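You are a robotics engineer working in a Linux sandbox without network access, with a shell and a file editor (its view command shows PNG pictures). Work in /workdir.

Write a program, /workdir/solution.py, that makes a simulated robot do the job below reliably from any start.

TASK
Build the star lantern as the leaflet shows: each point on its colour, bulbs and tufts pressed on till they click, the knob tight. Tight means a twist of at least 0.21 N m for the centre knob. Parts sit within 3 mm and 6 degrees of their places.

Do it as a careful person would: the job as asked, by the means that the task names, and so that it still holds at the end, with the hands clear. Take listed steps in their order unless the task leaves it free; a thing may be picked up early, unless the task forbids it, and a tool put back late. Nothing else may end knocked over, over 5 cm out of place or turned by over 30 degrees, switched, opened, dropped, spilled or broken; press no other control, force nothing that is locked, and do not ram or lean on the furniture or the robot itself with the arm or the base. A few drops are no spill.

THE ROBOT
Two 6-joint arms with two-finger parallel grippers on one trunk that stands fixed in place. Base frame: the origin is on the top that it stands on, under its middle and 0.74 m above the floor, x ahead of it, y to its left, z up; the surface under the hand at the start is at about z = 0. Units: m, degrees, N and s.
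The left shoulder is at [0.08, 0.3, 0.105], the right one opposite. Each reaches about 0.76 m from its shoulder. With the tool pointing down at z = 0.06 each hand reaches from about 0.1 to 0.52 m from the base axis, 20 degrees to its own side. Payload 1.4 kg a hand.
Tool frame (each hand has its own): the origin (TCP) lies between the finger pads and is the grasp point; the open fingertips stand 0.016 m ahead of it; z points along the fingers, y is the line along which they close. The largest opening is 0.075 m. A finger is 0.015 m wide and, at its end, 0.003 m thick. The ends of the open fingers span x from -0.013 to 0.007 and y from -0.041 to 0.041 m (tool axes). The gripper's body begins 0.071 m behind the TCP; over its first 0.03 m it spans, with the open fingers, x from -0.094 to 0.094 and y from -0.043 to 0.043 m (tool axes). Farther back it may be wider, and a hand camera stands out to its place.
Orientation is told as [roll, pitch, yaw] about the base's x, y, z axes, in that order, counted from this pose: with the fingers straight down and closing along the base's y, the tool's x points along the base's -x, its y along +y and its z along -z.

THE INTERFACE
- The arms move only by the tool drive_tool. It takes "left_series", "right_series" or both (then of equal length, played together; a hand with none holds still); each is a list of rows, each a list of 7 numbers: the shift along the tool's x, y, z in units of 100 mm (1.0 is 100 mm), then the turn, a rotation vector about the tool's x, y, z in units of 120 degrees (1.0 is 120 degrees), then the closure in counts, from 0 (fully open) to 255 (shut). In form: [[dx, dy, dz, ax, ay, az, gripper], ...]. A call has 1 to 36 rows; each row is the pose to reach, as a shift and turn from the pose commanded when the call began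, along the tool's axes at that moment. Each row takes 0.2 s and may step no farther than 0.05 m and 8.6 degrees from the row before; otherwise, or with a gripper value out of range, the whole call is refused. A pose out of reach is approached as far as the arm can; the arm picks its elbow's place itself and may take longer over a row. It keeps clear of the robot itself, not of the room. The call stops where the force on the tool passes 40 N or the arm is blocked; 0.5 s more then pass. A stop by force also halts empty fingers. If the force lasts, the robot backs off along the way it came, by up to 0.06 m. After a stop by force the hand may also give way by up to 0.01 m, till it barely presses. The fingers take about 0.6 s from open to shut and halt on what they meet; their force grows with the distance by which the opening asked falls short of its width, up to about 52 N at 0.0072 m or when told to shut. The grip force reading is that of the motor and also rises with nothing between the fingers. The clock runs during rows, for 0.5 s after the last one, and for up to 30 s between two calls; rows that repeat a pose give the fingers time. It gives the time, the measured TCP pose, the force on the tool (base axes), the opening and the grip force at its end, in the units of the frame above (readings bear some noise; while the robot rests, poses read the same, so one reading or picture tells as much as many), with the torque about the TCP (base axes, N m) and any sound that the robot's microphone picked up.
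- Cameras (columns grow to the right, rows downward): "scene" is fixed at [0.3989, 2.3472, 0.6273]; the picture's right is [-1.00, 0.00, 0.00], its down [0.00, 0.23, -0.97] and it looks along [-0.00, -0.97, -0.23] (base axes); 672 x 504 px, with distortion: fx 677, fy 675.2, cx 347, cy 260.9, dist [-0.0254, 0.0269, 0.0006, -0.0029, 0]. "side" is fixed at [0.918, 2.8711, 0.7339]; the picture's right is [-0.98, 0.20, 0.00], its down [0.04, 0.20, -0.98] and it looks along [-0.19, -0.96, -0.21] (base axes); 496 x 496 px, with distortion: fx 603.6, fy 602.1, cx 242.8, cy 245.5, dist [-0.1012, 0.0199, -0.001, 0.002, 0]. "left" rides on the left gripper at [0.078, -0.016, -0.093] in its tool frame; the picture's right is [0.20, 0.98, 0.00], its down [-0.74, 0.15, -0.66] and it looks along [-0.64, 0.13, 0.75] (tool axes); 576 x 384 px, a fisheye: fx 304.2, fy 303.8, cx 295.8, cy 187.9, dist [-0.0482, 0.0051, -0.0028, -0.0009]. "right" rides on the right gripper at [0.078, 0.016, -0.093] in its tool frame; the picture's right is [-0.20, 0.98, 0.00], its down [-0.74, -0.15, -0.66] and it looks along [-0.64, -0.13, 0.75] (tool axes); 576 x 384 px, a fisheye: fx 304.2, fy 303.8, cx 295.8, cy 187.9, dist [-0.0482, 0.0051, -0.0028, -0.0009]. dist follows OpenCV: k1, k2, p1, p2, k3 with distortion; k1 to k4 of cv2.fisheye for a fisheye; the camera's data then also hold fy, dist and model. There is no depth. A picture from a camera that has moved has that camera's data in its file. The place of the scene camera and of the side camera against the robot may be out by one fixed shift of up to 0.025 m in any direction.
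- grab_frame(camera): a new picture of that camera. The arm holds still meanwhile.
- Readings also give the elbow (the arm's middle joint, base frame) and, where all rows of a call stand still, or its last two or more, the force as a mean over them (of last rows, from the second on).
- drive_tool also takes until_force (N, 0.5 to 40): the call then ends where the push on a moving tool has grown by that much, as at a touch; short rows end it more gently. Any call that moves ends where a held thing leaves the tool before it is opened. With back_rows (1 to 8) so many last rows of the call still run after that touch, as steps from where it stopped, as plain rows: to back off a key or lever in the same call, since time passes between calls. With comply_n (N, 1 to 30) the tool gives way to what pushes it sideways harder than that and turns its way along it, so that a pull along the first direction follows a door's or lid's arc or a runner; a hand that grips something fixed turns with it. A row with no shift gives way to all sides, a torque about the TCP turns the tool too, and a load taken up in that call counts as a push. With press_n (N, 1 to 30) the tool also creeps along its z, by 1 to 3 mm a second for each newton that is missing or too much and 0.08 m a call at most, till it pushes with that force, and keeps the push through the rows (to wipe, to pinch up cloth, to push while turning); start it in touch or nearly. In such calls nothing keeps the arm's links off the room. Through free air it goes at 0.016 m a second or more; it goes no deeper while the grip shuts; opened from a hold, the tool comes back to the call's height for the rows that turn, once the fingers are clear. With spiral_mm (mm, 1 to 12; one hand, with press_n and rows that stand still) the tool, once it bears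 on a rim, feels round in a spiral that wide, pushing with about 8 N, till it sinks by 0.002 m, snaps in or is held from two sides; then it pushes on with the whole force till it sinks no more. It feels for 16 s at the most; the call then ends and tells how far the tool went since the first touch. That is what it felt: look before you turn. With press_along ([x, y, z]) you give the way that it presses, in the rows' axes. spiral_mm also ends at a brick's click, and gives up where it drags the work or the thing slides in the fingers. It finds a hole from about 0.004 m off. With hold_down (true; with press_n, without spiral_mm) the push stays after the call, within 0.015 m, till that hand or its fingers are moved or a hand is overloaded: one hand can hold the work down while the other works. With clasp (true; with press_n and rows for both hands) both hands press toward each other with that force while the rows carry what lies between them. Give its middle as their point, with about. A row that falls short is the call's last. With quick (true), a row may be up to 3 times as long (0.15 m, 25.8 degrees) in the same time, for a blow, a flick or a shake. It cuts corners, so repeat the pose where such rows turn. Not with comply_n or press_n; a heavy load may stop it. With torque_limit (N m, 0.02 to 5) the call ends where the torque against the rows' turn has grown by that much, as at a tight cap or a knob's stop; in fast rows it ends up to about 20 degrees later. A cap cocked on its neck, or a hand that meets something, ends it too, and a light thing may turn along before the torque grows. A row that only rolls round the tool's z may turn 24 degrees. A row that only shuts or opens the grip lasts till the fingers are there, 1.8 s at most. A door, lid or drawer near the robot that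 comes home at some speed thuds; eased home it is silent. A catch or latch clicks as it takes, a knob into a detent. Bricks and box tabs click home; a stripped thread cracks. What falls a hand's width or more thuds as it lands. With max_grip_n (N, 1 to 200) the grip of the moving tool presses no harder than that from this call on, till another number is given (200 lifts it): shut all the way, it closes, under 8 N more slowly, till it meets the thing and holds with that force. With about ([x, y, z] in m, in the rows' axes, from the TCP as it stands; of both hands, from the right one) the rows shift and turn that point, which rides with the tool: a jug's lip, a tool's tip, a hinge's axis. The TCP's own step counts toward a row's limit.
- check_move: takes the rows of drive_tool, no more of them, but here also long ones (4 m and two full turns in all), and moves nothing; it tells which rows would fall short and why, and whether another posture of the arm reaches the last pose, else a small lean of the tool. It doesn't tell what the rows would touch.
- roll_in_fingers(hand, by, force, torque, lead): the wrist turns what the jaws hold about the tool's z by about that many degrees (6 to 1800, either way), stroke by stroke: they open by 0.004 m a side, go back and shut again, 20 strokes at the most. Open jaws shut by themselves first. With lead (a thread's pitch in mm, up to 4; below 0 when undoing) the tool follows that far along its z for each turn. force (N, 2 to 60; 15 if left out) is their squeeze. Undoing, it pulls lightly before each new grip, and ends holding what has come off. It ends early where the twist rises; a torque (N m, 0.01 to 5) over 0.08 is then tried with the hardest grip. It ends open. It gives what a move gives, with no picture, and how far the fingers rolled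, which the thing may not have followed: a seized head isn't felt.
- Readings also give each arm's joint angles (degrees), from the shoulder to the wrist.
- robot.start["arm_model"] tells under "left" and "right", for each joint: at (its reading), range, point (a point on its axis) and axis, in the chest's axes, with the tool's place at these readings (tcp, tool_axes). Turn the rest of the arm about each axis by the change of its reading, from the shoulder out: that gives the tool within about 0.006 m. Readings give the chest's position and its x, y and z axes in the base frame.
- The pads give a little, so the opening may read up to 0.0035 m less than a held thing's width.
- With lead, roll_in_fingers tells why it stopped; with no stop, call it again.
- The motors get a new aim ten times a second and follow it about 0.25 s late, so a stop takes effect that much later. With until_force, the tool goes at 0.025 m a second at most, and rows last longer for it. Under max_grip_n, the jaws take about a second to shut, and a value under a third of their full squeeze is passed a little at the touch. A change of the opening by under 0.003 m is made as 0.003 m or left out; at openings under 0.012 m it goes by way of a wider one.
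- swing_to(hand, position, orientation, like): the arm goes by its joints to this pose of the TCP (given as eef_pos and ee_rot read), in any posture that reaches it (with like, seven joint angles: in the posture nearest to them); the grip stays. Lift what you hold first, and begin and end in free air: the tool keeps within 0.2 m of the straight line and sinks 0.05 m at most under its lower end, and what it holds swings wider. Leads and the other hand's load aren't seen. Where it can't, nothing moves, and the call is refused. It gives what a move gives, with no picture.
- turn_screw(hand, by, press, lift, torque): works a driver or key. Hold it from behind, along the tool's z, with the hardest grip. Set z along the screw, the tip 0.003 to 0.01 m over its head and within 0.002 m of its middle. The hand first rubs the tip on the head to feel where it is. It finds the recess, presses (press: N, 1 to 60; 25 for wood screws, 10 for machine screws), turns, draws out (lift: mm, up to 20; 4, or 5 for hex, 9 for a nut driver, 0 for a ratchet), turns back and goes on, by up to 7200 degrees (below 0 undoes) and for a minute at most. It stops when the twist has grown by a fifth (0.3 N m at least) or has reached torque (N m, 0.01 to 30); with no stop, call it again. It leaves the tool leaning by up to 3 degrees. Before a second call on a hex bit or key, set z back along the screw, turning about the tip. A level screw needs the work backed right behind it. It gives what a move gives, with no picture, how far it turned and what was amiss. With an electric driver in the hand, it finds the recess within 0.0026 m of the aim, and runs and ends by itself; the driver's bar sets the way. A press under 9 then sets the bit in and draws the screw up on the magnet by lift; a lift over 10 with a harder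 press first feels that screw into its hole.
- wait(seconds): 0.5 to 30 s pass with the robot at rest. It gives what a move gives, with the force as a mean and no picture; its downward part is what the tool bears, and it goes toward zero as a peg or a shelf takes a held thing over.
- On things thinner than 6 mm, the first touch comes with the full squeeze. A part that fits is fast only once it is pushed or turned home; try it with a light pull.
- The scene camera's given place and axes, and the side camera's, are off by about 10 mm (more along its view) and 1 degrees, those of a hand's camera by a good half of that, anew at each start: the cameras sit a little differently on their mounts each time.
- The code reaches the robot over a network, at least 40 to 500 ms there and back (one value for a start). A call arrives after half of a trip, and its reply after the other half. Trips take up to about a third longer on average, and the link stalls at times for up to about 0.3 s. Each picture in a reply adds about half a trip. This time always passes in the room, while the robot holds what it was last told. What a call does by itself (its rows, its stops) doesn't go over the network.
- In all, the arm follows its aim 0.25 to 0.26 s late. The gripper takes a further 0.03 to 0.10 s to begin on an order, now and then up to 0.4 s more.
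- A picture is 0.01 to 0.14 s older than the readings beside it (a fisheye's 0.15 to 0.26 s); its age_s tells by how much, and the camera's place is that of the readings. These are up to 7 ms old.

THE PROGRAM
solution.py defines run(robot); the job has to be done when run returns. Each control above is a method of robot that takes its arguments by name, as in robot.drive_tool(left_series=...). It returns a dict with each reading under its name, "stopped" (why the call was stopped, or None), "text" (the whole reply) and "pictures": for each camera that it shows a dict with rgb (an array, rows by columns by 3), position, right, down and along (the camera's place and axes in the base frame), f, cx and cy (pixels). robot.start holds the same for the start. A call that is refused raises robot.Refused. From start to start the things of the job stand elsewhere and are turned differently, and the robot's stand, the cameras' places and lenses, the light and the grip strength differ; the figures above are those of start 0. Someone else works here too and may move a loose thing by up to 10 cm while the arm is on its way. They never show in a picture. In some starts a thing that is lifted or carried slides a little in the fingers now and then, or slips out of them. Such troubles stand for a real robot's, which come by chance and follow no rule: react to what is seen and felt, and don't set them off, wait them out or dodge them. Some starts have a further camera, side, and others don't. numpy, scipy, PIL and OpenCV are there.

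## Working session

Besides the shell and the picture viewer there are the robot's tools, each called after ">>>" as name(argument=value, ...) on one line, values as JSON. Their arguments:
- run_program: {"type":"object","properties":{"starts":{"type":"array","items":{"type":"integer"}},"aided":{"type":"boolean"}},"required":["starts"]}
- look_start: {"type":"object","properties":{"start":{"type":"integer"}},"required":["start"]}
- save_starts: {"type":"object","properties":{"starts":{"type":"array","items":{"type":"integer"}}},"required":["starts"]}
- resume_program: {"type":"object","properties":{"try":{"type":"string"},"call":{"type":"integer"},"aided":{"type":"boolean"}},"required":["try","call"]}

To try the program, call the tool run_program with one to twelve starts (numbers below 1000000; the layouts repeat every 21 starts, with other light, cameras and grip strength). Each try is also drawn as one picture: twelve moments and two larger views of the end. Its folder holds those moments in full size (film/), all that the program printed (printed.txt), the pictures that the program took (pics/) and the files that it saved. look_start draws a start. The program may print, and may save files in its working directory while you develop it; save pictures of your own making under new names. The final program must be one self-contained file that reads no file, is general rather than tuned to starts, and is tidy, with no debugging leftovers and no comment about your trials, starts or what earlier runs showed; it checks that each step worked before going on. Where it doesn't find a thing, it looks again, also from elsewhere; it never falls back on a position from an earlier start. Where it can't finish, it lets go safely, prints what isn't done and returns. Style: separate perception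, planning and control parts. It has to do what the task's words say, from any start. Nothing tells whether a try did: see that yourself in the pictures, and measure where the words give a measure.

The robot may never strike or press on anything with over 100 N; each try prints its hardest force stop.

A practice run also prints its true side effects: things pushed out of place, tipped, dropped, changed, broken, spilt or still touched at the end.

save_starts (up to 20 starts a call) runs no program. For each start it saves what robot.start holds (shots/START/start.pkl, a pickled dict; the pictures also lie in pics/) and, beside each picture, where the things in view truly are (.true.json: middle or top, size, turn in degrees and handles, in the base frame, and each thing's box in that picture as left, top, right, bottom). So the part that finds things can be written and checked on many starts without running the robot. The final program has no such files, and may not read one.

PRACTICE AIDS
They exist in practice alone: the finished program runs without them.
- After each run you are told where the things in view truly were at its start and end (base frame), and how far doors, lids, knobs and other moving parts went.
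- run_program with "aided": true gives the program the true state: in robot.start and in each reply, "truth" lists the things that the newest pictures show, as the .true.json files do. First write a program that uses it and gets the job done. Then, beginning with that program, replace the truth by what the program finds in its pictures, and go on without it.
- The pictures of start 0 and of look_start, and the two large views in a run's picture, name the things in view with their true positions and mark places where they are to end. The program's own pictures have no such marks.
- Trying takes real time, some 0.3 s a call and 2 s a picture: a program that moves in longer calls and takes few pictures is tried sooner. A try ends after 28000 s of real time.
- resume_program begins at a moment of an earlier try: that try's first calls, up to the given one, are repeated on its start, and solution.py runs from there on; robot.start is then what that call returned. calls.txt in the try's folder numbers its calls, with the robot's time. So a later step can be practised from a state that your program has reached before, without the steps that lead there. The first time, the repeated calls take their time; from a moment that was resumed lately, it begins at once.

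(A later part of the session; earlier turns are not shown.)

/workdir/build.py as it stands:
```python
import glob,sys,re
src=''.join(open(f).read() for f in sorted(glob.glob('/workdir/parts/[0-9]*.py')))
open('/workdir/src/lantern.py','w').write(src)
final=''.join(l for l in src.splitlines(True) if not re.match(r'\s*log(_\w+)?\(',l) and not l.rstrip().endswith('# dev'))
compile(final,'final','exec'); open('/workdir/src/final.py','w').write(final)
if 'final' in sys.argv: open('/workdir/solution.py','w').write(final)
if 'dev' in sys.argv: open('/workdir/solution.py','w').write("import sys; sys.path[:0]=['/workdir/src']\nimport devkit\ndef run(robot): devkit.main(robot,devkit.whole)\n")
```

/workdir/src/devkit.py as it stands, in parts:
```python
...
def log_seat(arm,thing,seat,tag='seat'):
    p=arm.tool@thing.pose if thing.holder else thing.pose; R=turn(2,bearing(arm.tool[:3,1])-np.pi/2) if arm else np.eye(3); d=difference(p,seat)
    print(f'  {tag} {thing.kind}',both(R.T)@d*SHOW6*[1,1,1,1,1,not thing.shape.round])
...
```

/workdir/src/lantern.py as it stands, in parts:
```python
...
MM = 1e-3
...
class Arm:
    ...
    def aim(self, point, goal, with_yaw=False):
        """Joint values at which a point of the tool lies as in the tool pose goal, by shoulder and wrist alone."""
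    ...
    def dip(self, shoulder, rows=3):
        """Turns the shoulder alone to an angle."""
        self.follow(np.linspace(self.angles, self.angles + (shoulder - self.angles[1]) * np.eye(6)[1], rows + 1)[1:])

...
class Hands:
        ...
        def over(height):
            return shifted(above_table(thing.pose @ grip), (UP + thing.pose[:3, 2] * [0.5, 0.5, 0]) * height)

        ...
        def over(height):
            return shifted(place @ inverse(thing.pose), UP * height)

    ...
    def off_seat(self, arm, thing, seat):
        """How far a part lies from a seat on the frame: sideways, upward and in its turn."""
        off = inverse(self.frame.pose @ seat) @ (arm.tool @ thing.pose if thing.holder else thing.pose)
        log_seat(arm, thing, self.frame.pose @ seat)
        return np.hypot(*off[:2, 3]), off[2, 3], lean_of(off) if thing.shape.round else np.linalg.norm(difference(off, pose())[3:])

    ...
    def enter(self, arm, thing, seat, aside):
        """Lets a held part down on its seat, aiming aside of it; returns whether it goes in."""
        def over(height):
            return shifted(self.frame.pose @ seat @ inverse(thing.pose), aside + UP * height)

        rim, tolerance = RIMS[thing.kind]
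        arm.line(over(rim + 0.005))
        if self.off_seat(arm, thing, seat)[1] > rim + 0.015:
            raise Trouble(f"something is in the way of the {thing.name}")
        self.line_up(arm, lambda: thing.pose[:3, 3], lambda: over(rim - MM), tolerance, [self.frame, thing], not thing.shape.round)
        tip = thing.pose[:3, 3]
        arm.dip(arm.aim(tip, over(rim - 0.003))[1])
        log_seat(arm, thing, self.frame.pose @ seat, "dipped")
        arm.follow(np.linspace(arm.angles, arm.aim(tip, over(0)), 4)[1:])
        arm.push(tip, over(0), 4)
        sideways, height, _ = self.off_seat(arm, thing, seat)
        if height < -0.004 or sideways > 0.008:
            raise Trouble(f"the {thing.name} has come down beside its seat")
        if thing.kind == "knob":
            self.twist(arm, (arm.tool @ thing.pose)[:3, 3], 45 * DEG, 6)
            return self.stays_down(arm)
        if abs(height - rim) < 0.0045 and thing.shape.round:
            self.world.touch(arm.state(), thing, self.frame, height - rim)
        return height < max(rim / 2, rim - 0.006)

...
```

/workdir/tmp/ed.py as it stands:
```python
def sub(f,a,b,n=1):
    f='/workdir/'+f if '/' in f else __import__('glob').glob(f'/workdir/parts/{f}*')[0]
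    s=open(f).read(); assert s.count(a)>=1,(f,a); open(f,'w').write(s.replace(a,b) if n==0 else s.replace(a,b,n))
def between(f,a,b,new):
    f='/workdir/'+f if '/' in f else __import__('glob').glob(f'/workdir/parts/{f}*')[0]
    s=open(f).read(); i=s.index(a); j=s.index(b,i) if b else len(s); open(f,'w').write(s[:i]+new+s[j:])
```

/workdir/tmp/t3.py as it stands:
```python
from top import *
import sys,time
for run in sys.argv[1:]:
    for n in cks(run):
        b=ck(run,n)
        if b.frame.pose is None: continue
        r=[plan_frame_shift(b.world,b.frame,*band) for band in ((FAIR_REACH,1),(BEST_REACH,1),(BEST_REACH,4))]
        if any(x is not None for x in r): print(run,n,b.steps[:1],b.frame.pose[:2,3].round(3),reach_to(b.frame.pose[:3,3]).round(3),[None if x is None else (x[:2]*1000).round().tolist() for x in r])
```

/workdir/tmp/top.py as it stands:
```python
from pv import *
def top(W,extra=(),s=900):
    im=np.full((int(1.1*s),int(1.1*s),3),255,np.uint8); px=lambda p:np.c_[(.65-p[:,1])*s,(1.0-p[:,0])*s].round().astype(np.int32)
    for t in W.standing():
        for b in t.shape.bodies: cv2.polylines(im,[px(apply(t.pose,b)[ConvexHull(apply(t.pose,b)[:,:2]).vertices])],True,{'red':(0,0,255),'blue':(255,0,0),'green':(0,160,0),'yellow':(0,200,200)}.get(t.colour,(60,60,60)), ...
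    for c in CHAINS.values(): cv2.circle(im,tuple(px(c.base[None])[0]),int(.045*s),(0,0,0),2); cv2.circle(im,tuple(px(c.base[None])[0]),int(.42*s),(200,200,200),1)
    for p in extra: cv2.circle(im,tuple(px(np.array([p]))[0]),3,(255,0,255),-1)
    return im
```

```bash
cd /workdir/tmp && python t3.py $(ls ../runs | grep "^04[45]_") | grep -v "\[\] " | awk '{k=$1; if (c[k]++<5) print}'
```

```text
044_start103 1040 ['tuft'] [ 0.5  -0.07] 0.495 [None, None, [0.0, 77.0]]
044_start103 1075 ['tuft'] [ 0.5  -0.07] 0.494 [None, None, [0.0, 77.0]]
044_start103 1120 ['tuft'] [ 0.5  -0.07] 0.494 [None, None, [0.0, 77.0]]
044_start103 1154 ['tuft'] [ 0.49 -0.07] 0.494 [None, None, [0.0, 77.0]]
044_start104 89 ['bulb'] [0.45 0.15] 0.416 [None, [-30.0, 20.0], [-30.0, 30.0]]
044_start104 123 ['bulb'] [0.45 0.15] 0.416 [None, [-30.0, 20.0], [-30.0, 30.0]]
044_start104 156 ['bulb'] [0.45 0.14] 0.416 [None, [-30.0, 20.0], [-30.0, 30.0]]
044_start104 211 ['bulb'] [0.45 0.14] 0.417 [None, [-30.0, 20.0], [-30.0, 30.0]]
044_start104 257 ['bulb'] [0.45 0.14] 0.416 [None, [-30.0, 20.0], [-30.0, 30.0]]
044_start85 263 ['red point'] [ 0.51 -0.06] 0.506 [[-40.0, -20.0], [-40.0, -20.0], [-40.0, -20.0]]
044_start85 854 ['tuft'] [ 0.48 -0.08] 0.472 [[-50.0, 0.0], [-50.0, 0.0], [-50.0, 0.0]]
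044_start96 77 ['bulb'] [0.46 0.15] 0.43 [None, [-40.0, 40.0], [-40.0, 40.0]]
044_start96 114 ['bulb'] [0.46 0.15] 0.43 [None, [-40.0, 40.0], [-40.0, 40.0]]
044_start96 147 ['bulb'] [0.46 0.15] 0.429 [None, [-40.0, 40.0], [-40.0, 40.0]]
044_start96 181 ['bulb'] [0.46 0.15] 0.43 [None, [-40.0, 40.0], [-40.0, 40.0]]
044_start96 224 ['bulb'] [0.46 0.15] 0.43 [None, [-40.0, 40.0], [-40.0, 40.0]]
045_start105 45 ['bulb'] [0.47 0.18] 0.426 [None, [-30.0, 40.0], [-30.0, 40.0]]
045_start105 96 ['bulb'] [0.47 0.18] 0.426 [None, [-30.0, 40.0], [-30.0, 40.0]]
045_start105 136 ['bulb'] [0.47 0.18] 0.426 [None, [-30.0, 40.0], [-30.0, 40.0]]
045_start105 171 ['bulb'] [0.47 0.18] 0.426 [None, [-30.0, 40.0], [-30.0, 40.0]]
045_start105 203 ['bulb'] [0.47 0.18] 0.426 [None, [-30.0, 40.0], [-30.0, 40.0]]
045_start107 46 ['bulb'] [0.48 0.18] 0.437 [None, [-50.0, 30.0], [-60.0, 20.0]]
045_start107 79 ['bulb'] [0.48 0.18] 0.437 [None, [-50.0, 30.0], [-60.0, 20.0]]
045_start107 111 ['bulb'] [0.48 0.18] 0.437 [None, [-50.0, 30.0], [-60.0, 20.0]]
045_start107 141 ['bulb'] [0.48 0.18] 0.437 [None, [-50.0, 30.0], [-60.0, 20.0]]
045_start107 174 ['bulb'] [0.48 0.18] 0.437 [None, [-50.0, 30.0], [-60.0, 20.0]]
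045_start108 344 ['green point'] [0.47 0.17] 0.429 [None, [-10.0, 80.0], [-10.0, 80.0]]
045_start108 396 ['rosette'] [0.47 0.17] 0.429 [None, [-10.0, 80.0], [-10.0, 80.0]]
045_start108 445 ['knob'] [0.47 0.18] 0.429 [None, [-10.0, 80.0], [-10.0, 85.0]]
045_start108 476 ['tightening'] [0.47 0.17] 0.428 [None, [-10.0, 80.0], [-10.0, 85.0]]
045_start108 666 ['tuft'] [0.47 0.18] 0.427 [None, [-10.0, 90.0], [-10.0, 90.0]]
045_start109 56 ['bulb'] [0.5  0.18] 0.451 [[-30.0, 40.0], [-60.0, 70.0], [-60.0, 70.0]]
045_start109 113 ['bulb'] [0.47 0.21] 0.42 [None, [-40.0, 40.0], [-40.0, 40.0]]
045_start109 146 ['bulb'] [0.47 0.21] 0.421 [None, [-30.0, 40.0], [-30.0, 40.0]]
045_start109 190 ['bulb'] [0.47 0.21] 0.421 [None, [-40.0, 40.0], [-40.0, 40.0]]
045_start109 240 ['bulb'] [0.47 0.21] 0.421 [None, [-30.0, 40.0], [-30.0, 40.0]]
045_start111 64 ['bulb'] [0.46 0.17] 0.423 [None, [-40.0, 20.0], [-40.0, 20.0]]
045_start111 106 ['bulb'] [0.46 0.17] 0.423 [None, [-40.0, 20.0], [-40.0, 20.0]]
045_start111 141 ['bulb'] [0.46 0.17] 0.423 [None, [-40.0, 20.0], [-40.0, 20.0]]
045_start111 193 ['bulb'] [0.46 0.17] 0.423 [None, [-40.0, 20.0], [-40.0, 20.0]]
045_start111 244 ['bulb'] [0.46 0.17] 0.423 [None, [-40.0, 20.0], [-40.0, 20.0]]
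045_start112 46 ['bulb'] [0.47 0.2 ] 0.422 [None, [-40.0, 10.0], [-40.0, 20.0]]
045_start112 80 ['bulb'] [0.47 0.19] 0.422 [None, [-40.0, 20.0], [-40.0, 20.0]]
045_start112 115 ['bulb'] [0.47 0.19] 0.422 [None, [-40.0, 10.0], [-40.0, 20.0]]
045_start112 148 ['bulb'] [0.47 0.19] 0.422 [None, [-40.0, 20.0], [-40.0, 20.0]]
045_start112 190 ['bulb'] [0.47 0.19] 0.422 [None, [-40.0, 20.0], [-40.0, 20.0]]
045_start114 44 ['bulb'] [ 0.55 -0.02] 0.562 [[-5.0, 75.0], [-5.0, 75.0], [0.0, 77.0]]
045_start114 97 ['bulb'] [0.54 0.08] 0.526 [None, None, [5.0, 70.0]]
045_start114 141 ['bulb'] [0.53 0.08] 0.524 [None, None, [10.0, 95.0]]
045_start114 199 ['bulb'] [0.54 0.08] 0.525 [None, None, [5.0, 60.0]]
045_start114 238 ['bulb'] [0.54 0.08] 0.524 [None, None, [5.0, 60.0]]
045_start115 61 ['bulb'] [0.28 0.35] 0.23 [None, [40.0, 0.0], [40.0, 0.0]]
045_start115 107 ['bulb'] [0.28 0.36] 0.23 [None, [40.0, 0.0], [40.0, 0.0]]
045_start115 141 ['bulb'] [0.28 0.36] 0.23 [None, [40.0, 0.0], [40.0, 0.0]]
045_start115 174 ['bulb'] [0.28 0.35] 0.23 [None, [40.0, 0.0], [40.0, 0.0]]
045_start115 216 ['bulb'] [0.28 0.35] 0.23 [None, [40.0, 0.0], [40.0, 0.0]]
045_start116 81 ['bulb'] [0.52 0.18] 0.479 [[-60.0, 10.0], [-70.0, 10.0], [-70.0, 10.0]]
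045_start116 445 ['green point'] [0.47 0.19] 0.43 [None, [-50.0, 20.0], [-50.0, 20.0]]
045_start116 499 ['rosette'] [0.47 0.19] 0.43 [None, [-50.0, 20.0], [-50.0, 20.0]]
045_start116 535 ['knob'] [0.47 0.19] 0.429 [None, [-50.0, 20.0], [-50.0, 20.0]]
045_start116 565 ['tightening'] [0.47 0.19] 0.427 [None, [-40.0, 30.0], [-50.0, 20.0]]
045_start121 65 ['bulb'] [0.54 0.03] 0.55 [[-60.0, -90.0], [-60.0, -90.0], [-60.0, -90.0]]
045_start121 306 ['red point'] [ 0.48 -0.05] 0.493 [[-30.0, -10.0], [-30.0, -10.0], [-30.0, -10.0]]
045_start123 44 ['bulb'] [0.46 0.17] 0.424 [None, [-40.0, 30.0], [-40.0, 30.0]]
045_start123 81 ['bulb'] [0.46 0.17] 0.424 [None, [-40.0, 30.0], [-40.0, 30.0]]
045_start123 111 ['bulb'] [0.46 0.17] 0.424 [None, [-40.0, 30.0], [-40.0, 30.0]]
045_start123 144 ['bulb'] [0.46 0.17] 0.425 [None, [-40.0, 30.0], [-40.0, 30.0]]
045_start123 202 ['bulb'] [0.46 0.17] 0.425 [None, [-40.0, 30.0], [-40.0, 30.0]]
```

```bash
cd /workdir && cat src/devkit.py | head -80; cat tmp/sum.py
```

```text
import sys,os,pickle,time,traceback; sys.path[:0]=['/workdir/tmp','/workdir/src']
from lantern import *
import lantern, lay
np.set_printoptions(precision=2,suppress=True,linewidth=190)
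KIND={'star frame':'frame','lantern bulb':'bulb','tinsel tuft':'tuft','centre knob':'knob','centre rosette':'rosette'}
SHOW6=np.array([1000]*3+[1/DEG]*3)
def start_no(): return int(os.getcwd().split('start')[-1].split('_')[0])
def tpose(t):
    a=np.radians(t['yaw']); c=np.array(t['centre']); n=t['name']
    if n=='star frame': return flat_pose(c[0],c[1],a+np.pi/2)@pose([-.0065,0,0])
    P=flat_pose(c[0],c[1],a,max(t['foot_top_z'][0],0))
    return P@pose([-.0191,0,0]) if 'point' in n else P
def true_things(s):
    out=[]
    for t in lay.things(s%21):
        n=t['name']
        if 'point' in n: c=n.split()[0]; th=Thing('point',point_shape(c),c)
        elif n in KIND: th=Thing(KIND[n],globals()[KIND[n]+'_shape']())
        else: continue
        th.true=tpose(t); out.append(th)
    return out
def true_world(s):
    T=true_things(s); W=World(T+[Thing('leaflet',leaflet_shape()),Thing('block',block_shape())])
    for t in T: W.put(t,t.true,np.array([1,1,.2,.002*1000,.002*1000,10*(not t.shape.round)])*MM)
    fr=[t for t in T if t.kind=='frame'][0]; W.put(W.things[-2],fr.true@pose([.19,0,0]),np.zeros(6))
    b=np.array([t.true[:3,3] for t in T if t.kind=='bulb']).reshape(-1,3)
    if len(b)>1: d=b[0]-b[1]; W.put(W.things[-1],flat_pose(*b.mean(0)[:2],bearing(d)),np.zeros(6))
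    return W
VERB=[2]; RAW=[]; QUIET=[0]; CALLS=[0]
def _v(self):
    r=self.robot.grab_frame(camera=self.hand); d=r["pictures"][self.hand]; v=self.state(Picture(d))
    v.no=CALLS[0]; RAW.append((self.hand,d,v.motors,v.lag,v.opening)); v.raw=RAW[-1]; del RAW[:-3]; watch(r.get('truth')); TR[0]=r.get('truth'); return v
Arm.view=_v
TRUTH={}
def watch(truth):
    if isinstance(truth,dict): truth=truth.get('things',[])
    for t in truth or []:
        n=t['name']; c=np.array(t['centre']); old=TRUTH.setdefault(n,[])
        if all(np.linalg.norm(c-o)>.008 for o in old):
            if old and (t['foot_top_z'][0]<.008 or t['tilt']>12) and (len(old)>=5 or n.split()[1] not in('bulb','tuft')): print('   TRUTH',n,t['centre'],t['yaw'],'tilt',t['tilt'],t['foot_top_z'])
            old.append(c)
def compare(W,s):
    T=true_things(s); fr=W.things[0]; A=[t for t in T if t.kind=='frame'][0].true@inverse(fr.pose); out=[]
    for t in W.things:
        if t.kind in('frame','block'): continue
        if t.pose is None: out.append(t.name+' MISSING'); continue
        if t.kind=='leaflet': rel=inverse(fr.pose)@t.pose; out.append(f'leaflet {rel[:2,3]} {yaw_of(rel)/DEG:.0f}'); continue
        e=min([np.linalg.norm((A@t.pose-u.true)[:2,3])*1000 for u in T if u.name==t.name]+[999]); out.append(f'{t.name[:4]} {e:.0f}')
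    print('SURVEY',', '.join(out))
def log(*a,level=1):
    if level<=VERB[0]: print(' '*2*level+' '.join(f'{x:.2f}' if isinstance(x,float) and abs(x)>.1 else f'{x:.4f}' if isinstance(x,float) else str(x) for x in a),f'@{CALLS[0]}' if str(a[0])[:2] in('==','!!') else '')
def log_seat(arm,thing,seat,tag='seat'):
    p=arm.tool@thing.pose if thing.holder else thing.pose; R=turn(2,bearing(arm.tool[:3,1])-np.pi/2) if arm else np.eye(3); d=difference(p,seat)
    print(f'  {tag} {thing.kind}',both(R.T)@d*SHOW6*[1,1,1,1,1,not thing.shape.round])
class Counting:
    def __init__(s,robot): s._r=robot; s.start=robot.start; s.Refused=robot.Refused
    def __getattr__(s,k):
        f=getattr(s._r,k)
        def g(**kw):
            CALLS[0]+=1; r=f(**kw)
            for l in r['text'].splitlines():
                if l.startswith('heard'): print('   ',l,f'@{CALLS[0]}')
            return r
        return g
def checkpoint(B):
    rig=B.rig; rb=rig.robot; rig.robot=None
    rig.view=None
    for a in rig.arms.values(): a.robot=None
    for v in rig.samples.values(): v.picture.__dict__.pop('colours',None); v.picture.image=v.picture.image[:,:,:1].astype(np.uint8); v.raw=None
    pickle.dump((B,CALLS[0]),open(f'ck{CALLS[0]}.pkl','wb')); rig.robot=rb
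    for a in rig.arms.values(): a.robot=rb
    print(f'checkpoint {CALLS[0]} left {len(B.steps)} cpu {time.process_time():.0f}')
def restore(robot,path):
    B,CALLS[0]=pickle.load(open(path,'rb')); B.rig.robot=rb=Counting(robot)
    for a in B.rig.arms.values(): a.robot=rb
    reshape(B.world)
    return B
def reshape(W):
    for t,u in zip(W.things,kit()): t.shape=u.shape
def begin(robot):
import sys,glob,re,os
for pat in sys.argv[1:]:
  for d in sorted(glob.glob(f'/workdir/runs/{pat}*')):
    if not os.path.exists(d+'/log.txt'): continue
    L=open(d+'/log.txt').read().splitlines(); print('#####',os.path.basename(d)); cur=''; out=[]
    bad={}
    for l in L:
        s=l.strip()
        if s.startswith('=='): cur=s
        elif s.startswith('dipped'): bad[cur]=bad.get(cur,0)+1
        if re.match(r'!!|TRUTH|SHORT|GIVE|DONE|SURVEY|Traceback|\w*Error|slide\? True|heard: (?!snap)|risen',s) or (s.startswith('STOP') and 'blocked' not in s): print('  ',s[:210], ('<'+cur[3:16]+'>') if s[:2] in('!!','sl','ST','he') else '')
    print('   retries:',[(k[3:14],k.split('@')[-1],v) for k,v in bad.items() if v>1],'bad fits',sum('good0' in l for l in L),'/',sum('fit #' in l for l in L),'forces',[int(L[i].split()[1]) for i in range(len(L)) if re.match(r'\s*pressed \d+ 1',L[i])],[l for l in L if l.startswith('checkpoint')][-1:])
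```

```bash
cd /workdir/runs && grep -n "== tuft" 045_start107/log.txt; awk '/== tuft/{c++} c==5' 045_start107/log.txt | cut -c1-170 | grep -v "track\|^ *fit" | head -70
```

```text
970:  == tuft left cost 0.70 pitch 10 [ 0.2  -0.02]  @732
1027:  == tuft left cost 0.70 pitch 15 [ 0.2  -0.11]  @769
1072:  == tuft left cost 0.80 pitch 15 [0.28 0.07]  @800
1135:  == tuft left cost 1.10 pitch 25 [ 0.25 -0.06]  @834
1350:  == tuft left cost 1.40 pitch 25 [0.26 0.01]  @969
  == tuft left cost 1.40 pitch 25 [0.26 0.01]  @969
  miss 1.62 
    trim [0.38 0.   0.  ] [ 0.01 -0.01  0.04  0.32  0.01 -0.04] [-0.02  0.   -0.    0.   -0.01 -0.11  0.   -0.76 -0.09] 
  miss 0.11 
  grip off [ 0.33 -0.8   2.17  0.31  0.15  0.02] 
  opening 0.0254 29.60 
  held [ 1.22  0.    1.6   0.   -0.35 -0.01] 
  SHORT [-0.12 -0.94  3.62 -1.87  0.79  0.58] 
  seat tuft [ 3.54  2.27 16.19  0.47 -0.44 -0.  ]
  miss 3.16 
    trim [ 0.65 -0.34  0.  ] [ 0.04 -0.01  0.01  1.06 -0.73  0.06] [-0.01  0.    0.    0.   -0.11 -0.11  0.   -0.76 -0.01] 
    trim [-0.42  0.51  0.  ] [-0.    0.01  0.   -0.61  0.08 -0.04] [-0.01  0.    0.    0.   -0.11 -0.04  0.   -0.71 -0.01] 
    trim [0.19 0.41 0.  ] [ 0.02 -0.08  0.2  -0.12  0.37  0.01] [-0.15  0.    0.    0.   -0.05 -0.04  0.   -0.71 -0.01] 
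    trim [0.15 0.09 0.  ] [ 0.   -0.   -0.01  0.01 -0.    0.  ] [-0.15  0.    0.    0.   -0.03 -0.03  0.   -0.71 -0.01] 
    trim [0.15 0.09 0.  ] [0. 0. 0. 0. 0. 0.] [-0.15  0.    0.    0.   -0.01 -0.01  0.   -0.71 -0.01] 
    trim [0.15 0.09 0.  ] [-0.   -0.03  0.04 -0.01 -0.   -0.  ] [-0.18  0.    0.    0.    0.02  0.    0.   -0.71 -0.01] 
    trim [0.13 0.08 0.  ] [0. 0. 0. 0. 0. 0.] [-0.18  0.    0.    0.    0.04  0.02  0.   -0.71 -0.01] 
    trim [0.13 0.08 0.  ] [ 0.  0.  0. -0.  0.  0.] [-0.18  0.    0.    0.    0.06  0.03  0.   -0.71 -0.01] 
    trim [0.13 0.08 0.  ] [-0.   -0.03  0.04 -0.    0.   -0.  ] [-0.2   0.    0.    0.    0.09  0.04  0.   -0.71 -0.01] 
    trim [0.1  0.08 0.  ] [0. 0. 0. 0. 0. 0.] [-0.2   0.    0.    0.    0.1   0.06  0.   -0.71 -0.01] 
    trim [0.1  0.08 0.  ] [-0.   -0.04  0.06 -0.03 -0.   -0.  ] [-0.25  0.    0.    0.    0.13  0.07  0.   -0.71 -0.01] 
    trim [0.08 0.08 0.  ] [0. 0. 0. 0. 0. 0.] [-0.25  0.    0.    0.    0.14  0.09  0.   -0.71 -0.01] 
    trim [0.08 0.08 0.  ] [-0.01 -0.07  0.11 -0.06 -0.   -0.  ] [-0.33  0.    0.    0.    0.17  0.1   0.   -0.71 -0.01] 
  miss 0.18 
  dipped tuft [ 0.78  0.4  14.61  0.25  0.33  0.  ]
  seat tuft [ 3.82  2.66 11.18  0.55 -0.11  0.  ]
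  seat tuft [ 0.47 -0.27 16.84  0.18 -0.15 -0.  ]
  miss 1.48 
    trim [-0.25 -0.26  0.  ] [-0.05 -0.01  0.02 -0.83 -0.3  -0.03] [-0.34  0.    0.    0.    0.17  0.1   0.   -0.59  0.01] 
    trim [ 0.56 -0.12  0.  ] [ 0.    0.    0.06  0.53 -0.54 -0.01] [-0.38  0.    0.    0.    0.15  0.1   0.   -0.59  0.1 ] 
    trim [0.   0.42 0.  ] [ 0.   -0.   -0.04  0.04  0.15  0.05] [-0.36 -0.03  0.    0.    0.15  0.14  0.   -0.59  0.1 ] 
    trim [0.   0.28 0.  ] [ 0.  0.  0.  0. -0.  0.] [-0.36 -0.03  0.    0.    0.15  0.19  0.   -0.59  0.1 ] 
    trim [0.   0.28 0.  ] [ 0.01 -0.1   0.18 -0.15  0.26 -0.02] [-0.48  0.07  0.    0.    0.15  0.19  0.   -0.59  0.1 ] 
  miss 0.18 
  dipped tuft [ 0.23  0.3  12.37  0.27  0.24  0.  ]
  seat tuft [ 4.78  3.56 10.74  0.87 -0.54  0.  ]
  seat tuft [-3.99 -3.67 16.45 -0.17  0.33 -0.  ]
  miss 5.75 
    trim [-1.16 -0.58  0.  ] [-0.06 -0.09  0.11 -2.19 -0.8  -0.04] [-0.56  0.07  0.    0.    0.15  0.19  0.   -0.47  0.16] 
    trim [0.93 0.   0.  ] [ 0.03  0.06 -0.17  0.66  0.05  0.11] [-0.44  0.07 -0.03  0.    0.18  0.19  0.   -0.47  0.16] 
    trim [0.43 0.1  0.  ] [-0.02  0.03 -0.08  0.27  0.1  -0.04] [-0.38  0.07 -0.03  0.    0.2   0.18  0.   -0.47  0.16] 
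    trim [0.22 0.   0.  ] [0.02 0.   0.01 0.2  0.   0.  ] [-0.39  0.07 -0.04  0.    0.2   0.18  0.   -0.47  0.16] 
  miss 0.28 
  dipped tuft [-1.18  0.3  10.8   0.52  0.4  -0.  ]
  seat tuft [ 0.26  0.72  0.75  0.13  0.74 -0.  ]
    heard: snap @1026
  pressed 10 1 [0.2, 0.1, 9.4] 
checkpoint 1031 left 0 cpu 136
DONE
```

```bash
cd /workdir && cat parts/60_control.py
```

```text
# =============================================================================
# Control
# =============================================================================

FRICTION = np.array([0.35, 0.24, 0.53, 0.65, 0.75, 0.75]) * DEG
FRICTION_PER_LOAD = np.array([0, 0.138, 0.08, 0.27, 0.28, 0]) * DEG
SAG = np.array([0, 0.06, 0.02, 0.025, 0, 0])
AIM_SCATTER = np.array([0.4, 0.6, 0.8, 0.5, 0.3, 0.3]) * DEG
OPENINGS, CLOSURES = (0, 0.008, 0.016, 0.028, 0.04, 0.057, 0.075), (255, 230, 200, 160, 120, 60, 0)
ROW_SHIFT, ROW_TURN, MOST_ROWS = 0.046, 8 * DEG, 36
# With less bend than this in the elbow, the arm takes longer to come to rest.
STRETCHED = 35 * DEG


class Trouble(Exception):
    """A step did not go as planned; doubted is a thing that has to be looked for anew."""

    def __init__(self, text, doubted=None):
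        super().__init__(text)
        self.doubted = doubted


class Missing(Trouble):
    """A thing is not where it was."""

    def __init__(self, thing):
        super().__init__(f"the {thing.name} is not where it was", thing)


def friction(weight):
    """How far a joint's command has to lead before the joint moves."""
    return FRICTION + FRICTION_PER_LOAD * np.abs(weight)


def closure_for(opening):
    return float(np.interp(opening, OPENINGS, CLOSURES))


class Arm:
    """Drives one arm by its joints, with the friction and the give of each allowed for."""

    def __init__(self, robot, hand, world):
        self.robot, self.hand, self.world = robot, hand, world
        self.calibration, self.chain = world.arms[hand], CHAINS[hand]
        self.command = self.joints_in(robot.start)
        self.links = self.command - give(-gravity(self.chain, self.command))
        self.closure, self.clicks = 0, 0
        self.learnt = np.zeros((3, 6))
        self.read(robot.start)

    def joints_in(self, reply):
        rot = Rotation.from_euler("xyz", reply[f"{self.hand}_ee_rot"], degrees=True).as_matrix() @ DOWN
        return self.chain.solve(pose(reply[f"{self.hand}_eef_pos"], rot))[0]

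    def read(self, reply):
        """Takes in a reply; a link stays where it was for as long as the slack of its joint allows."""
        self.reply, self.motors, self.opening = reply, self.joints_in(reply), reply[f"{self.hand}_opening"]
        self.clicks += any(line.startswith("heard:") and ("snap" in line or "click" in line) for line in reply["text"].splitlines())
        weight, lead = gravity(self.chain, self.motors), self.command - self.motors
        limit = np.maximum(friction(weight), np.abs(lead) - AIM_SCATTER)
        most, least = (give(STIFFNESS * np.clip(lead + s * AIM_SCATTER, -limit, limit) - weight) for s in (1, -1))
        self.links = np.clip(self.links, self.motors - most, self.motors - least)
        self.world.follow(self.hand, self.motors)

    @property
    def angles(self):
        return self.motors + self.calibration.lead(self.motors - self.links)

    @property
    def tool(self):
        return self.calibration.tool(self.angles)

    def state(self, picture=None):
        return View(self.hand, picture, self.motors, self.motors - self.links, self.opening)

    def view(self):
        return self.state(Picture(self.robot.grab_frame(camera=self.hand)["pictures"][self.hand]))

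    def twist_about(self, point):
        """The torque on the tool about the upright axis through a point."""
        force, torque = (self.reply[f"{self.hand}_wrist_{name}"] for name in ("force", "torque"))
        return torque[2] + np.cross(self.tool[:3, 3] - point, force)[2]

    def rows(self, start, commands):
        """The rows of one call that lead from the command start through these commands."""
        moves = inverse(self.chain.tool(start)) @ self.chain.tool(np.array(commands))
        turns = Rotation.from_matrix(moves[:, :3, :3]).as_rotvec() / (120 * DEG)
        return {f"{self.hand}_series": np.c_[moves[:, :3, 3] * 10, turns, np.full(len(moves), self.closure)].tolist()}

    def steps_between(self, a, b, speed=1.0):
        """How many rows it takes from one set of joint values to another."""
        tools = self.chain.tool(np.linspace(a, b, 9))
        steps = np.array([difference(p, q) for p, q in itertools.pairwise(tools)]).reshape(-1, 2, 3)
        return int((8 * np.linalg.norm(steps, axis=2) / (ROW_SHIFT, ROW_TURN)).max() / speed) + 1

    def drive(self, commands, **options):
        """Plays joint commands, a row each."""
        commands = np.clip(commands, self.chain.low + DEG / 2, self.chain.high - DEG / 2)
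        commands = np.vstack([np.linspace(a, b, self.steps_between(a, b) + 1)[1:]
                              for a, b in itertools.pairwise([self.command, *commands])])
        for part in np.array_split(commands, (len(commands) - 1) // MOST_ROWS + 1):
            reply = self.robot.drive_tool(**self.rows(self.command, part), **options)
            self.command = self.joints_in(reply) if reply["stopped"] else part[-1]
            self.read(reply)
            if reply["stopped"]:
                log("STOP", reply["stopped"])
                self.regain()
                raise Trouble(reply["stopped"])

    def regain(self):
        """Makes the robot's commanded pose the one where the arm stands."""
        self.command, self.learnt[0] = self.motors, 0
        with suppress(self.robot.Refused):
            self.read(self.robot.swing_to(hand=self.hand, position=list(self.reply[f"{self.hand}_eef_pos"]),
                                          orientation=list(self.reply[f"{self.hand}_ee_rot"])))

    def command_for(self, angles, sense=0, load=0.0):
        """The command that brings the links to angles, each moving in its sense, against a load on the joints."""
        weight = gravity(self.chain, angles)
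        lead = sense * friction(weight) + self.learnt[sense, range(6)] + (load - SAG * weight) / STIFFNESS
        return angles - self.calibration.lead(give(STIFFNESS * lead - weight)) + lead

    def follow(self, path, hold=2, load=lambda angles: 0.0):
        """Carries the links through path, a row for each of its points; returns the sense of their last steps."""
        at, commands = self.angles, []
        for angles in path:
            sense = np.where(np.abs(angles - at) > 0.02 * DEG, np.sign(angles - at), 0).astype(int)
            at = np.where(sense, angles, at)
            commands.append(self.command_for(at, sense, load(at)))
        before = self.angles  # dev
        sluggish = min(self.angles[2], np.min(path, axis=0)[2]) < STRETCHED
        self.drive(commands + commands[-1:] * (hold + 4 * sluggish))
        log_move(self, before, at, sense)
        return sense

    def travel(self, waypoints, speed=0.8):
        """Goes by way of these joint values; returns whether the robot has let the arm get about as far as the last."""
        self.learnt[0] = 0
        self.follow(np.vstack([np.linspace(a, b, self.steps_between(a, b, speed) + 1)[1:] for a, b in itertools.pairwise(waypoints)]))
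        if np.any(np.abs(self.command - self.motors) > friction(gravity(self.chain, self.motors)) + 2.5 * DEG):
            log("SHORT", (self.command - self.motors) / DEG)
            self.regain()
        return np.abs(self.angles - waypoints[-1]).max() < 12 * DEG

    def line(self, goal):
        """Moves the tool straight to a pose."""
        start = self.tool
        twist = difference(goal, start)
        count = int(max(np.linalg.norm(twist[:3]) / 0.008, np.linalg.norm(twist[3:]) / (4 * DEG))) + 2
        self.follow(self.calibration.solve(np.array([nudged(start, twist * s) for s in np.arange(1, count + 1) / count]))[0])

    def aim(self, point, goal, with_yaw=False):
        """Joint values at which a point of the tool lies as in the tool pose goal, by shoulder and wrist alone."""
        angles, target = self.angles, apply(goal, point[None])[0]
        axes, joints = ([0, 1, 2, 5], [1, 3, 4, 5]) if with_yaw else ([0, 1, 2], [1, 3, 4])
        for _ in range(3):
            tool = self.calibration.tool(angles)
            miss = np.r_[target - apply(tool, point[None])[0], difference(goal, tool)[3:]]
            slopes = self.chain.jacobian(angles, apply(self.chain.tool(angles), point[None])[0])
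            angles[joints] += np.linalg.solve(slopes[axes][:, joints], miss[axes])
        return angles

    def miss(self, point, goal, with_yaw=False):
        """How far off its goal the point would come down by the shoulder alone."""
        step = (self.aim(point, goal, with_yaw) - self.angles)[3:]
        slopes = self.chain.jacobian(self.angles, apply(self.chain.tool(self.angles), point[None])[0])[:, 3:]
        return np.linalg.norm(np.r_[slopes[:2] @ step, with_yaw * 0.05 * slopes[5] @ step])

    def settle(self, point, goal, tolerance, with_yaw=False):
        """Trims the wrist until the shoulder alone will bring the point down on its goal; learns what each joint needs."""
        for _ in range(14):
            if self.miss(point, goal, with_yaw) < tolerance:
                return
            step = (self.aim(point, goal, with_yaw) - self.angles) * [0, 0, 0, 1, 1, 1]
            step[np.abs(step) * [0, 0, 0, 0.22, 0.17, 0.07] < tolerance / 2] = 0
            before = self.angles  # dev
            target = self.angles + 0.85 * step
            sense = self.follow([target])
            error = np.where(sense, 0.2 * np.clip(target - self.angles, -0.6 * DEG, 0.6 * DEG), 0.7 * (target - self.angles))
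            self.learnt[sense, range(6)] = np.clip(self.learnt[sense, range(6)] + error, -2 * DEG, 2 * DEG)
            log("trim", step[3:] / DEG, (self.angles - before) / DEG, self.learnt[:, 2:5].ravel() / DEG, level=2)

    def dip(self, shoulder, rows=3):
        """Turns the shoulder alone to an angle."""
        self.follow(np.linspace(self.angles, self.angles + (shoulder - self.angles[1]) * np.eye(6)[1], rows + 1)[1:])

    def pressing(self, point, force):
        """The joint torques, by posture, with which a point of the tool pushes straight down."""
        return lambda angles: -force * self.chain.jacobian(angles, apply(self.chain.tool(angles), point[None])[0])[2]

    def push(self, point, goal, force, **options):
        """Pushes down with a point of the tool, where the tool pose goal has it. A stop only ends the push."""
        angles = self.aim(point, goal)
        with suppress(Trouble):
            self.drive([self.command_for(angles, 0, self.pressing(point, force)(angles))] * 3, **options)

    def rise(self, height):
        """Lifts the tool straight up, by as much of a height as the arm can."""
        tools = np.array([shifted(self.tool, UP * height * share) for share in (1, 0.75, 0.5, 0.25)])
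        self.line(tools[(self.calibration.solve(tools)[1] > 0).argmax()])

    def rest(self):
        self.drive([self.command_for(self.angles)] * 3)

    def fingers(self, opening, **options):
        """Sets the fingers while the links stay where they are."""
        self.closure = closure_for(opening)
        self.drive([self.command_for(self.angles)] * 6, **options)
```

```bash
cd /workdir/runs && python3 - <<'EOF'
import glob,re,numpy as np
rows=[]
for f in sorted(glob.glob('04[145]_*/log.txt')+glob.glob('040_*/log.txt')):
    L=[l.strip() for l in open(f)]
    for i,l in enumerate(L):
        if l.startswith('dipped'):
            k=l.split()[1]; d=[float(x) for x in re.findall(r'-?\d+\.\d*',l)]
            n=next((m for m in L[i+1:i+6] if m.startswith('seat')),None)
            if n: rows.append((f[:12],k,d[:3],[float(x) for x in re.findall(r'-?\d+\.\d*',n)][:3]))
RIM=dict(bulb=10,tuft=10.2,point=7,rosette=24.2,knob=7)
for k in RIM:
    R=[r for r in rows if r[1]==k]; D=np.array([r[2] for r in R]); S=np.array([r[3] for r in R])
    miss=S[:,2]>max(RIM[k]/2,RIM[k]-6)
    print(k,len(R),'missed',miss.sum())
    for lo,hi in ((-99,-1),(-1,1),(1,2.5),(2.5,99)):
        m=(D[:,2]-RIM[k]>lo)&(D[:,2]-RIM[k]<=hi)
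        if m.any(): print('   dipped-rim',lo,hi,'n',m.sum(),'missed',miss[m].sum(),'side@dip',np.hypot(*D[m,:2].T).mean().round(2),'side drift',np.hypot(*(S-D)[m,:2].T).mean().round(2), 'drift of missed',np.hypot(*(S-D)[m&miss,:2].T).round(1)[:12])
EOF
```

```text
bulb 143 missed 29
   dipped-rim -99 -1 n 95 missed 3 side@dip 0.52 side drift 0.7 drift of missed [0.5 2.9 0.3]
   dipped-rim -1 1 n 47 missed 26 side@dip 1.08 side drift 0.64 drift of missed [0.5 0.6 0.3 0.2 0.6 0.1 0.3 0.  0.2 0.1 0.3 0.1]
   dipped-rim 1 2.5 n 1 missed 0 side@dip 0.87 side drift 1.33 drift of missed []
tuft 129 missed 27
   dipped-rim -99 -1 n 69 missed 0 side@dip 0.46 side drift 0.7 drift of missed []
   dipped-rim -1 1 n 45 missed 19 side@dip 0.71 side drift 0.9 drift of missed [0.4 0.1 0.4 1.9 0.9 0.8 0.1 0.2 0.7 0.2 0.1 2.1]
   dipped-rim 1 2.5 n 7 missed 3 side@dip 0.66 side drift 2.26 drift of missed [3.1 5.6 2.7]
   dipped-rim 2.5 99 n 8 missed 5 side@dip 1.33 side drift 1.99 drift of missed [2.3 1.5 3.8 4.7 1.3]
point 102 missed 2
   dipped-rim -99 -1 n 93 missed 0 side@dip 0.77 side drift 0.8 drift of missed []
   dipped-rim -1 1 n 7 missed 2 side@dip 0.71 side drift 0.91 drift of missed [0.3 1.1]
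   dipped-rim 1 2.5 n 2 missed 0 side@dip 0.53 side drift 1.43 drift of missed []
rosette 21 missed 1
   dipped-rim -99 -1 n 4 missed 0 side@dip 0.91 side drift 0.64 drift of missed []
   dipped-rim -1 1 n 16 missed 1 side@dip 0.42 side drift 1.71 drift of missed [1.2]
   dipped-rim 1 2.5 n 1 missed 0 side@dip 0.26 side drift 2.57 drift of missed []
knob 21 missed 21
   dipped-rim -99 -1 n 4 missed 4 side@dip 0.76 side drift 0.3 drift of missed [0.4 0.  0.2 0.6]
   dipped-rim -1 1 n 17 missed 17 side@dip 0.54 side drift 0.22 drift of missed [0.1 0.2 0.2 0.2 0.1 0.3 0.3 0.5 0.1 0.1 0.1 0.1]
```

```bash
cd /workdir/tmp && python - <<'EOF'
from ed import *
sub('68','''        arm.dip(arm.aim(tip, over(rim - 0.003))[1])
        log_seat(arm, thing, self.frame.pose @ seat, "dipped")
''','''        arm.dip(arm.aim(tip, over(rim - 0.003))[1])
        short = self.off_seat(arm, thing, seat)[1] - rim
        if short > MM:
            arm.dip(arm.aim(tip, over(rim - 0.003 - short))[1])
        log_seat(arm, thing, self.frame.pose @ seat, "dipped")
''')
EOF
cd /workdir && cp -r parts tmp/parts_v6 && python build.py dev && cat solution.py | head -20; ls tmp/resume.txt 2>/dev/null
```

```text
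import sys; sys.path[:0]=['/workdir/src']
import devkit
def run(robot): devkit.main(robot,devkit.whole)
tmp/resume.txt
```

```bash
cd /workdir && cat tmp/resume.txt; sed -n 80,140p src/devkit.py; cat build.py
```

```text
/workdir/runs/042_start78/ck258.pkl
def begin(robot):
    if robot.start['t']>0: return restore(robot,open('/workdir/tmp/resume.txt').read().strip())
    B=Builder(Rig(Counting(robot),World(kit()))); look_round(B.rig); compare(B.world,start_no()); checkpoint(B); return B
def overlay(view,fit,text):
    im=cv2.resize(np.asarray(view.raw[1]['rgb'])[:,:,::-1],None,fx=3,fy=3,interpolation=cv2.INTER_CUBIC)
    px=getattr(fit,'pixels',view.picture.project(apply(fit.pose,fit.shape.corners)))
    for u in px: cv2.circle(im,(int((u[0]*3+1)*16),int((u[1]*3+1)*16)),20,(255,0,255),-1,cv2.LINE_AA,4)
    c=(px.min(0)+px.max(0))/2*3; h=max(np.ptp(px,axis=0).max()*3*.7,110); M=np.array([[-190/h,0,190+c[0]*190/h],[0,-190/h,190+c[1]*190/h]])
    im=cv2.warpAffine(cv2.GaussianBlur(im,(0,0),max(h/500,.3)),M,(380,380)); cv2.putText(im,text,(3,14),0,.45,(0,255,255),1); return im
SHOW=[lambda thing,fit: not fit.good]
def log_fit(world,view,thing,fit):
    if QUIET[0]: return
    if VERB[0]>=2 or not fit.good: print(f'   fit #{view.no} {thing.name} good{int(fit.good)} m{fit.match:.2f} t{fit.tint:.2f} n{fit.count}',fit.twist*SHOW6)
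    n=f'{view.no:04d}_{thing.name.replace(" ","")}'
    if not fit.good: pickle.dump((world,view.raw,world.things.index(thing)),open(f'case_{n}.pkl','wb'))
    if SHOW[0](thing,fit): cv2.imwrite(f'fit_{n}.png',overlay(view,fit,f'{view.no} {thing.name} m{fit.match:.2f} t{fit.tint:.2f} n{fit.count}'))
_find=lantern.find
OFFERS=[None]
def log_offers(offers): OFFERS[0]=offers
lantern.log_offers=log_offers
TR=[None]
def log_views(world,views,thing,area): pickle.dump((world,[v.raw for v in views],world.things.index(thing),area,TR[0]),open(f'insp_{CALLS[0]:04d}.pkl','wb'))
lantern.log_views=log_views
def _f(world,views,things,area=AREA,fallen=False):
    QUIET[0]=1; miss=[t for t in things if t.pose is None]; t0=time.process_time(); r=_find(world,views,things,area,fallen); QUIET[0]=0
    if miss: print('   find',things[0].name,len(views),'views',[np.r_[t.pose[:3,3]*1000,lean_of(t.pose)/DEG].round() for t in miss if t.pose is not None] if fallen else '',r,np.array(sorted([o[0] for o in OFFERS[0]])[::-1][:len(miss)+2]),f'{time.process_time()-t0:.0f}s')
    return r
def log_move(arm,before,at,sense):
    free=sys._getframe(2).f_code.co_name
    held=[t.kind for t in arm.world.things if t.holder==arm.hand]
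    with open('moves.pkl','ab') as f: pickle.dump((CALLS[0],arm.hand,held,free,before,at,arm.angles,sense,arm.command,arm.motors,arm.learnt.copy()),f)
lantern.log_move=log_move
lantern.find=_f; lantern.log=log; lantern.log_fit=log_fit; lantern.log_seat=log_seat; lantern.log_step=checkpoint
def whole(robot):
    B=begin(robot)
    try: B.build(); print('DONE')
    except (Trouble,robot.Refused) as e: print('GIVE UP',e,B.steps)
    B.let_go()
def main(robot,body):
    out=sys.stdout; sys.stdout=open('log.txt','w',buffering=1)
    try: body(robot)
    except Exception: traceback.print_exc(file=sys.stdout); print(traceback.format_exc()[-300:],file=out)
    sys.stdout=out
DROP=[False]; DRNG=np.random.default_rng(5); LAST=[None]
_rows=Arm.rows; _drive=Arm.drive
def _r(self,start,commands):
    out=_rows(self,start,commands); rows=out[self.hand+'_series']
    if DROP[0] is True and len(rows)>7 and any(t.holder==self.hand for t in self.world.things) and sys._getframe(4).f_code.co_name=="travel":
        k=int(DRNG.integers(0,len(rows)-5)); c=closure_for(self.opening+.008)
        for r in rows[k:]: r[6]=c
        print('   DROP at row',k,'of',len(rows),self.chain.tool(commands[min(k+2,len(rows)-1)])[:3,3]); DROP[0]='done'
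    return out
def _d(self,commands,**kw):
    _drive(self,commands,**kw)
    if DROP[0]=='done':
        DROP[0]=False; self.fingers(0); raise Trouble('dropped on purpose')
import glob,sys,re
src=''.join(open(f).read() for f in sorted(glob.glob('/workdir/parts/[0-9]*.py')))
open('/workdir/src/lantern.py','w').write(src)
final=''.join(l for l in src.splitlines(True) if not re.match(r'\s*log(_\w+)?\(',l) and not l.rstrip().endswith('# dev'))
compile(final,'final','exec'); open('/workdir/src/final.py','w').write(final)
if 'final' in sys.argv: open('/workdir/solution.py','w').write(final)
if 'dev' in sys.argv: open('/workdir/solution.py','w').write("import sys; sys.path[:0]=['/workdir/src']\nimport devkit\ndef run(robot): devkit.main(robot,devkit.whole)\n")
```

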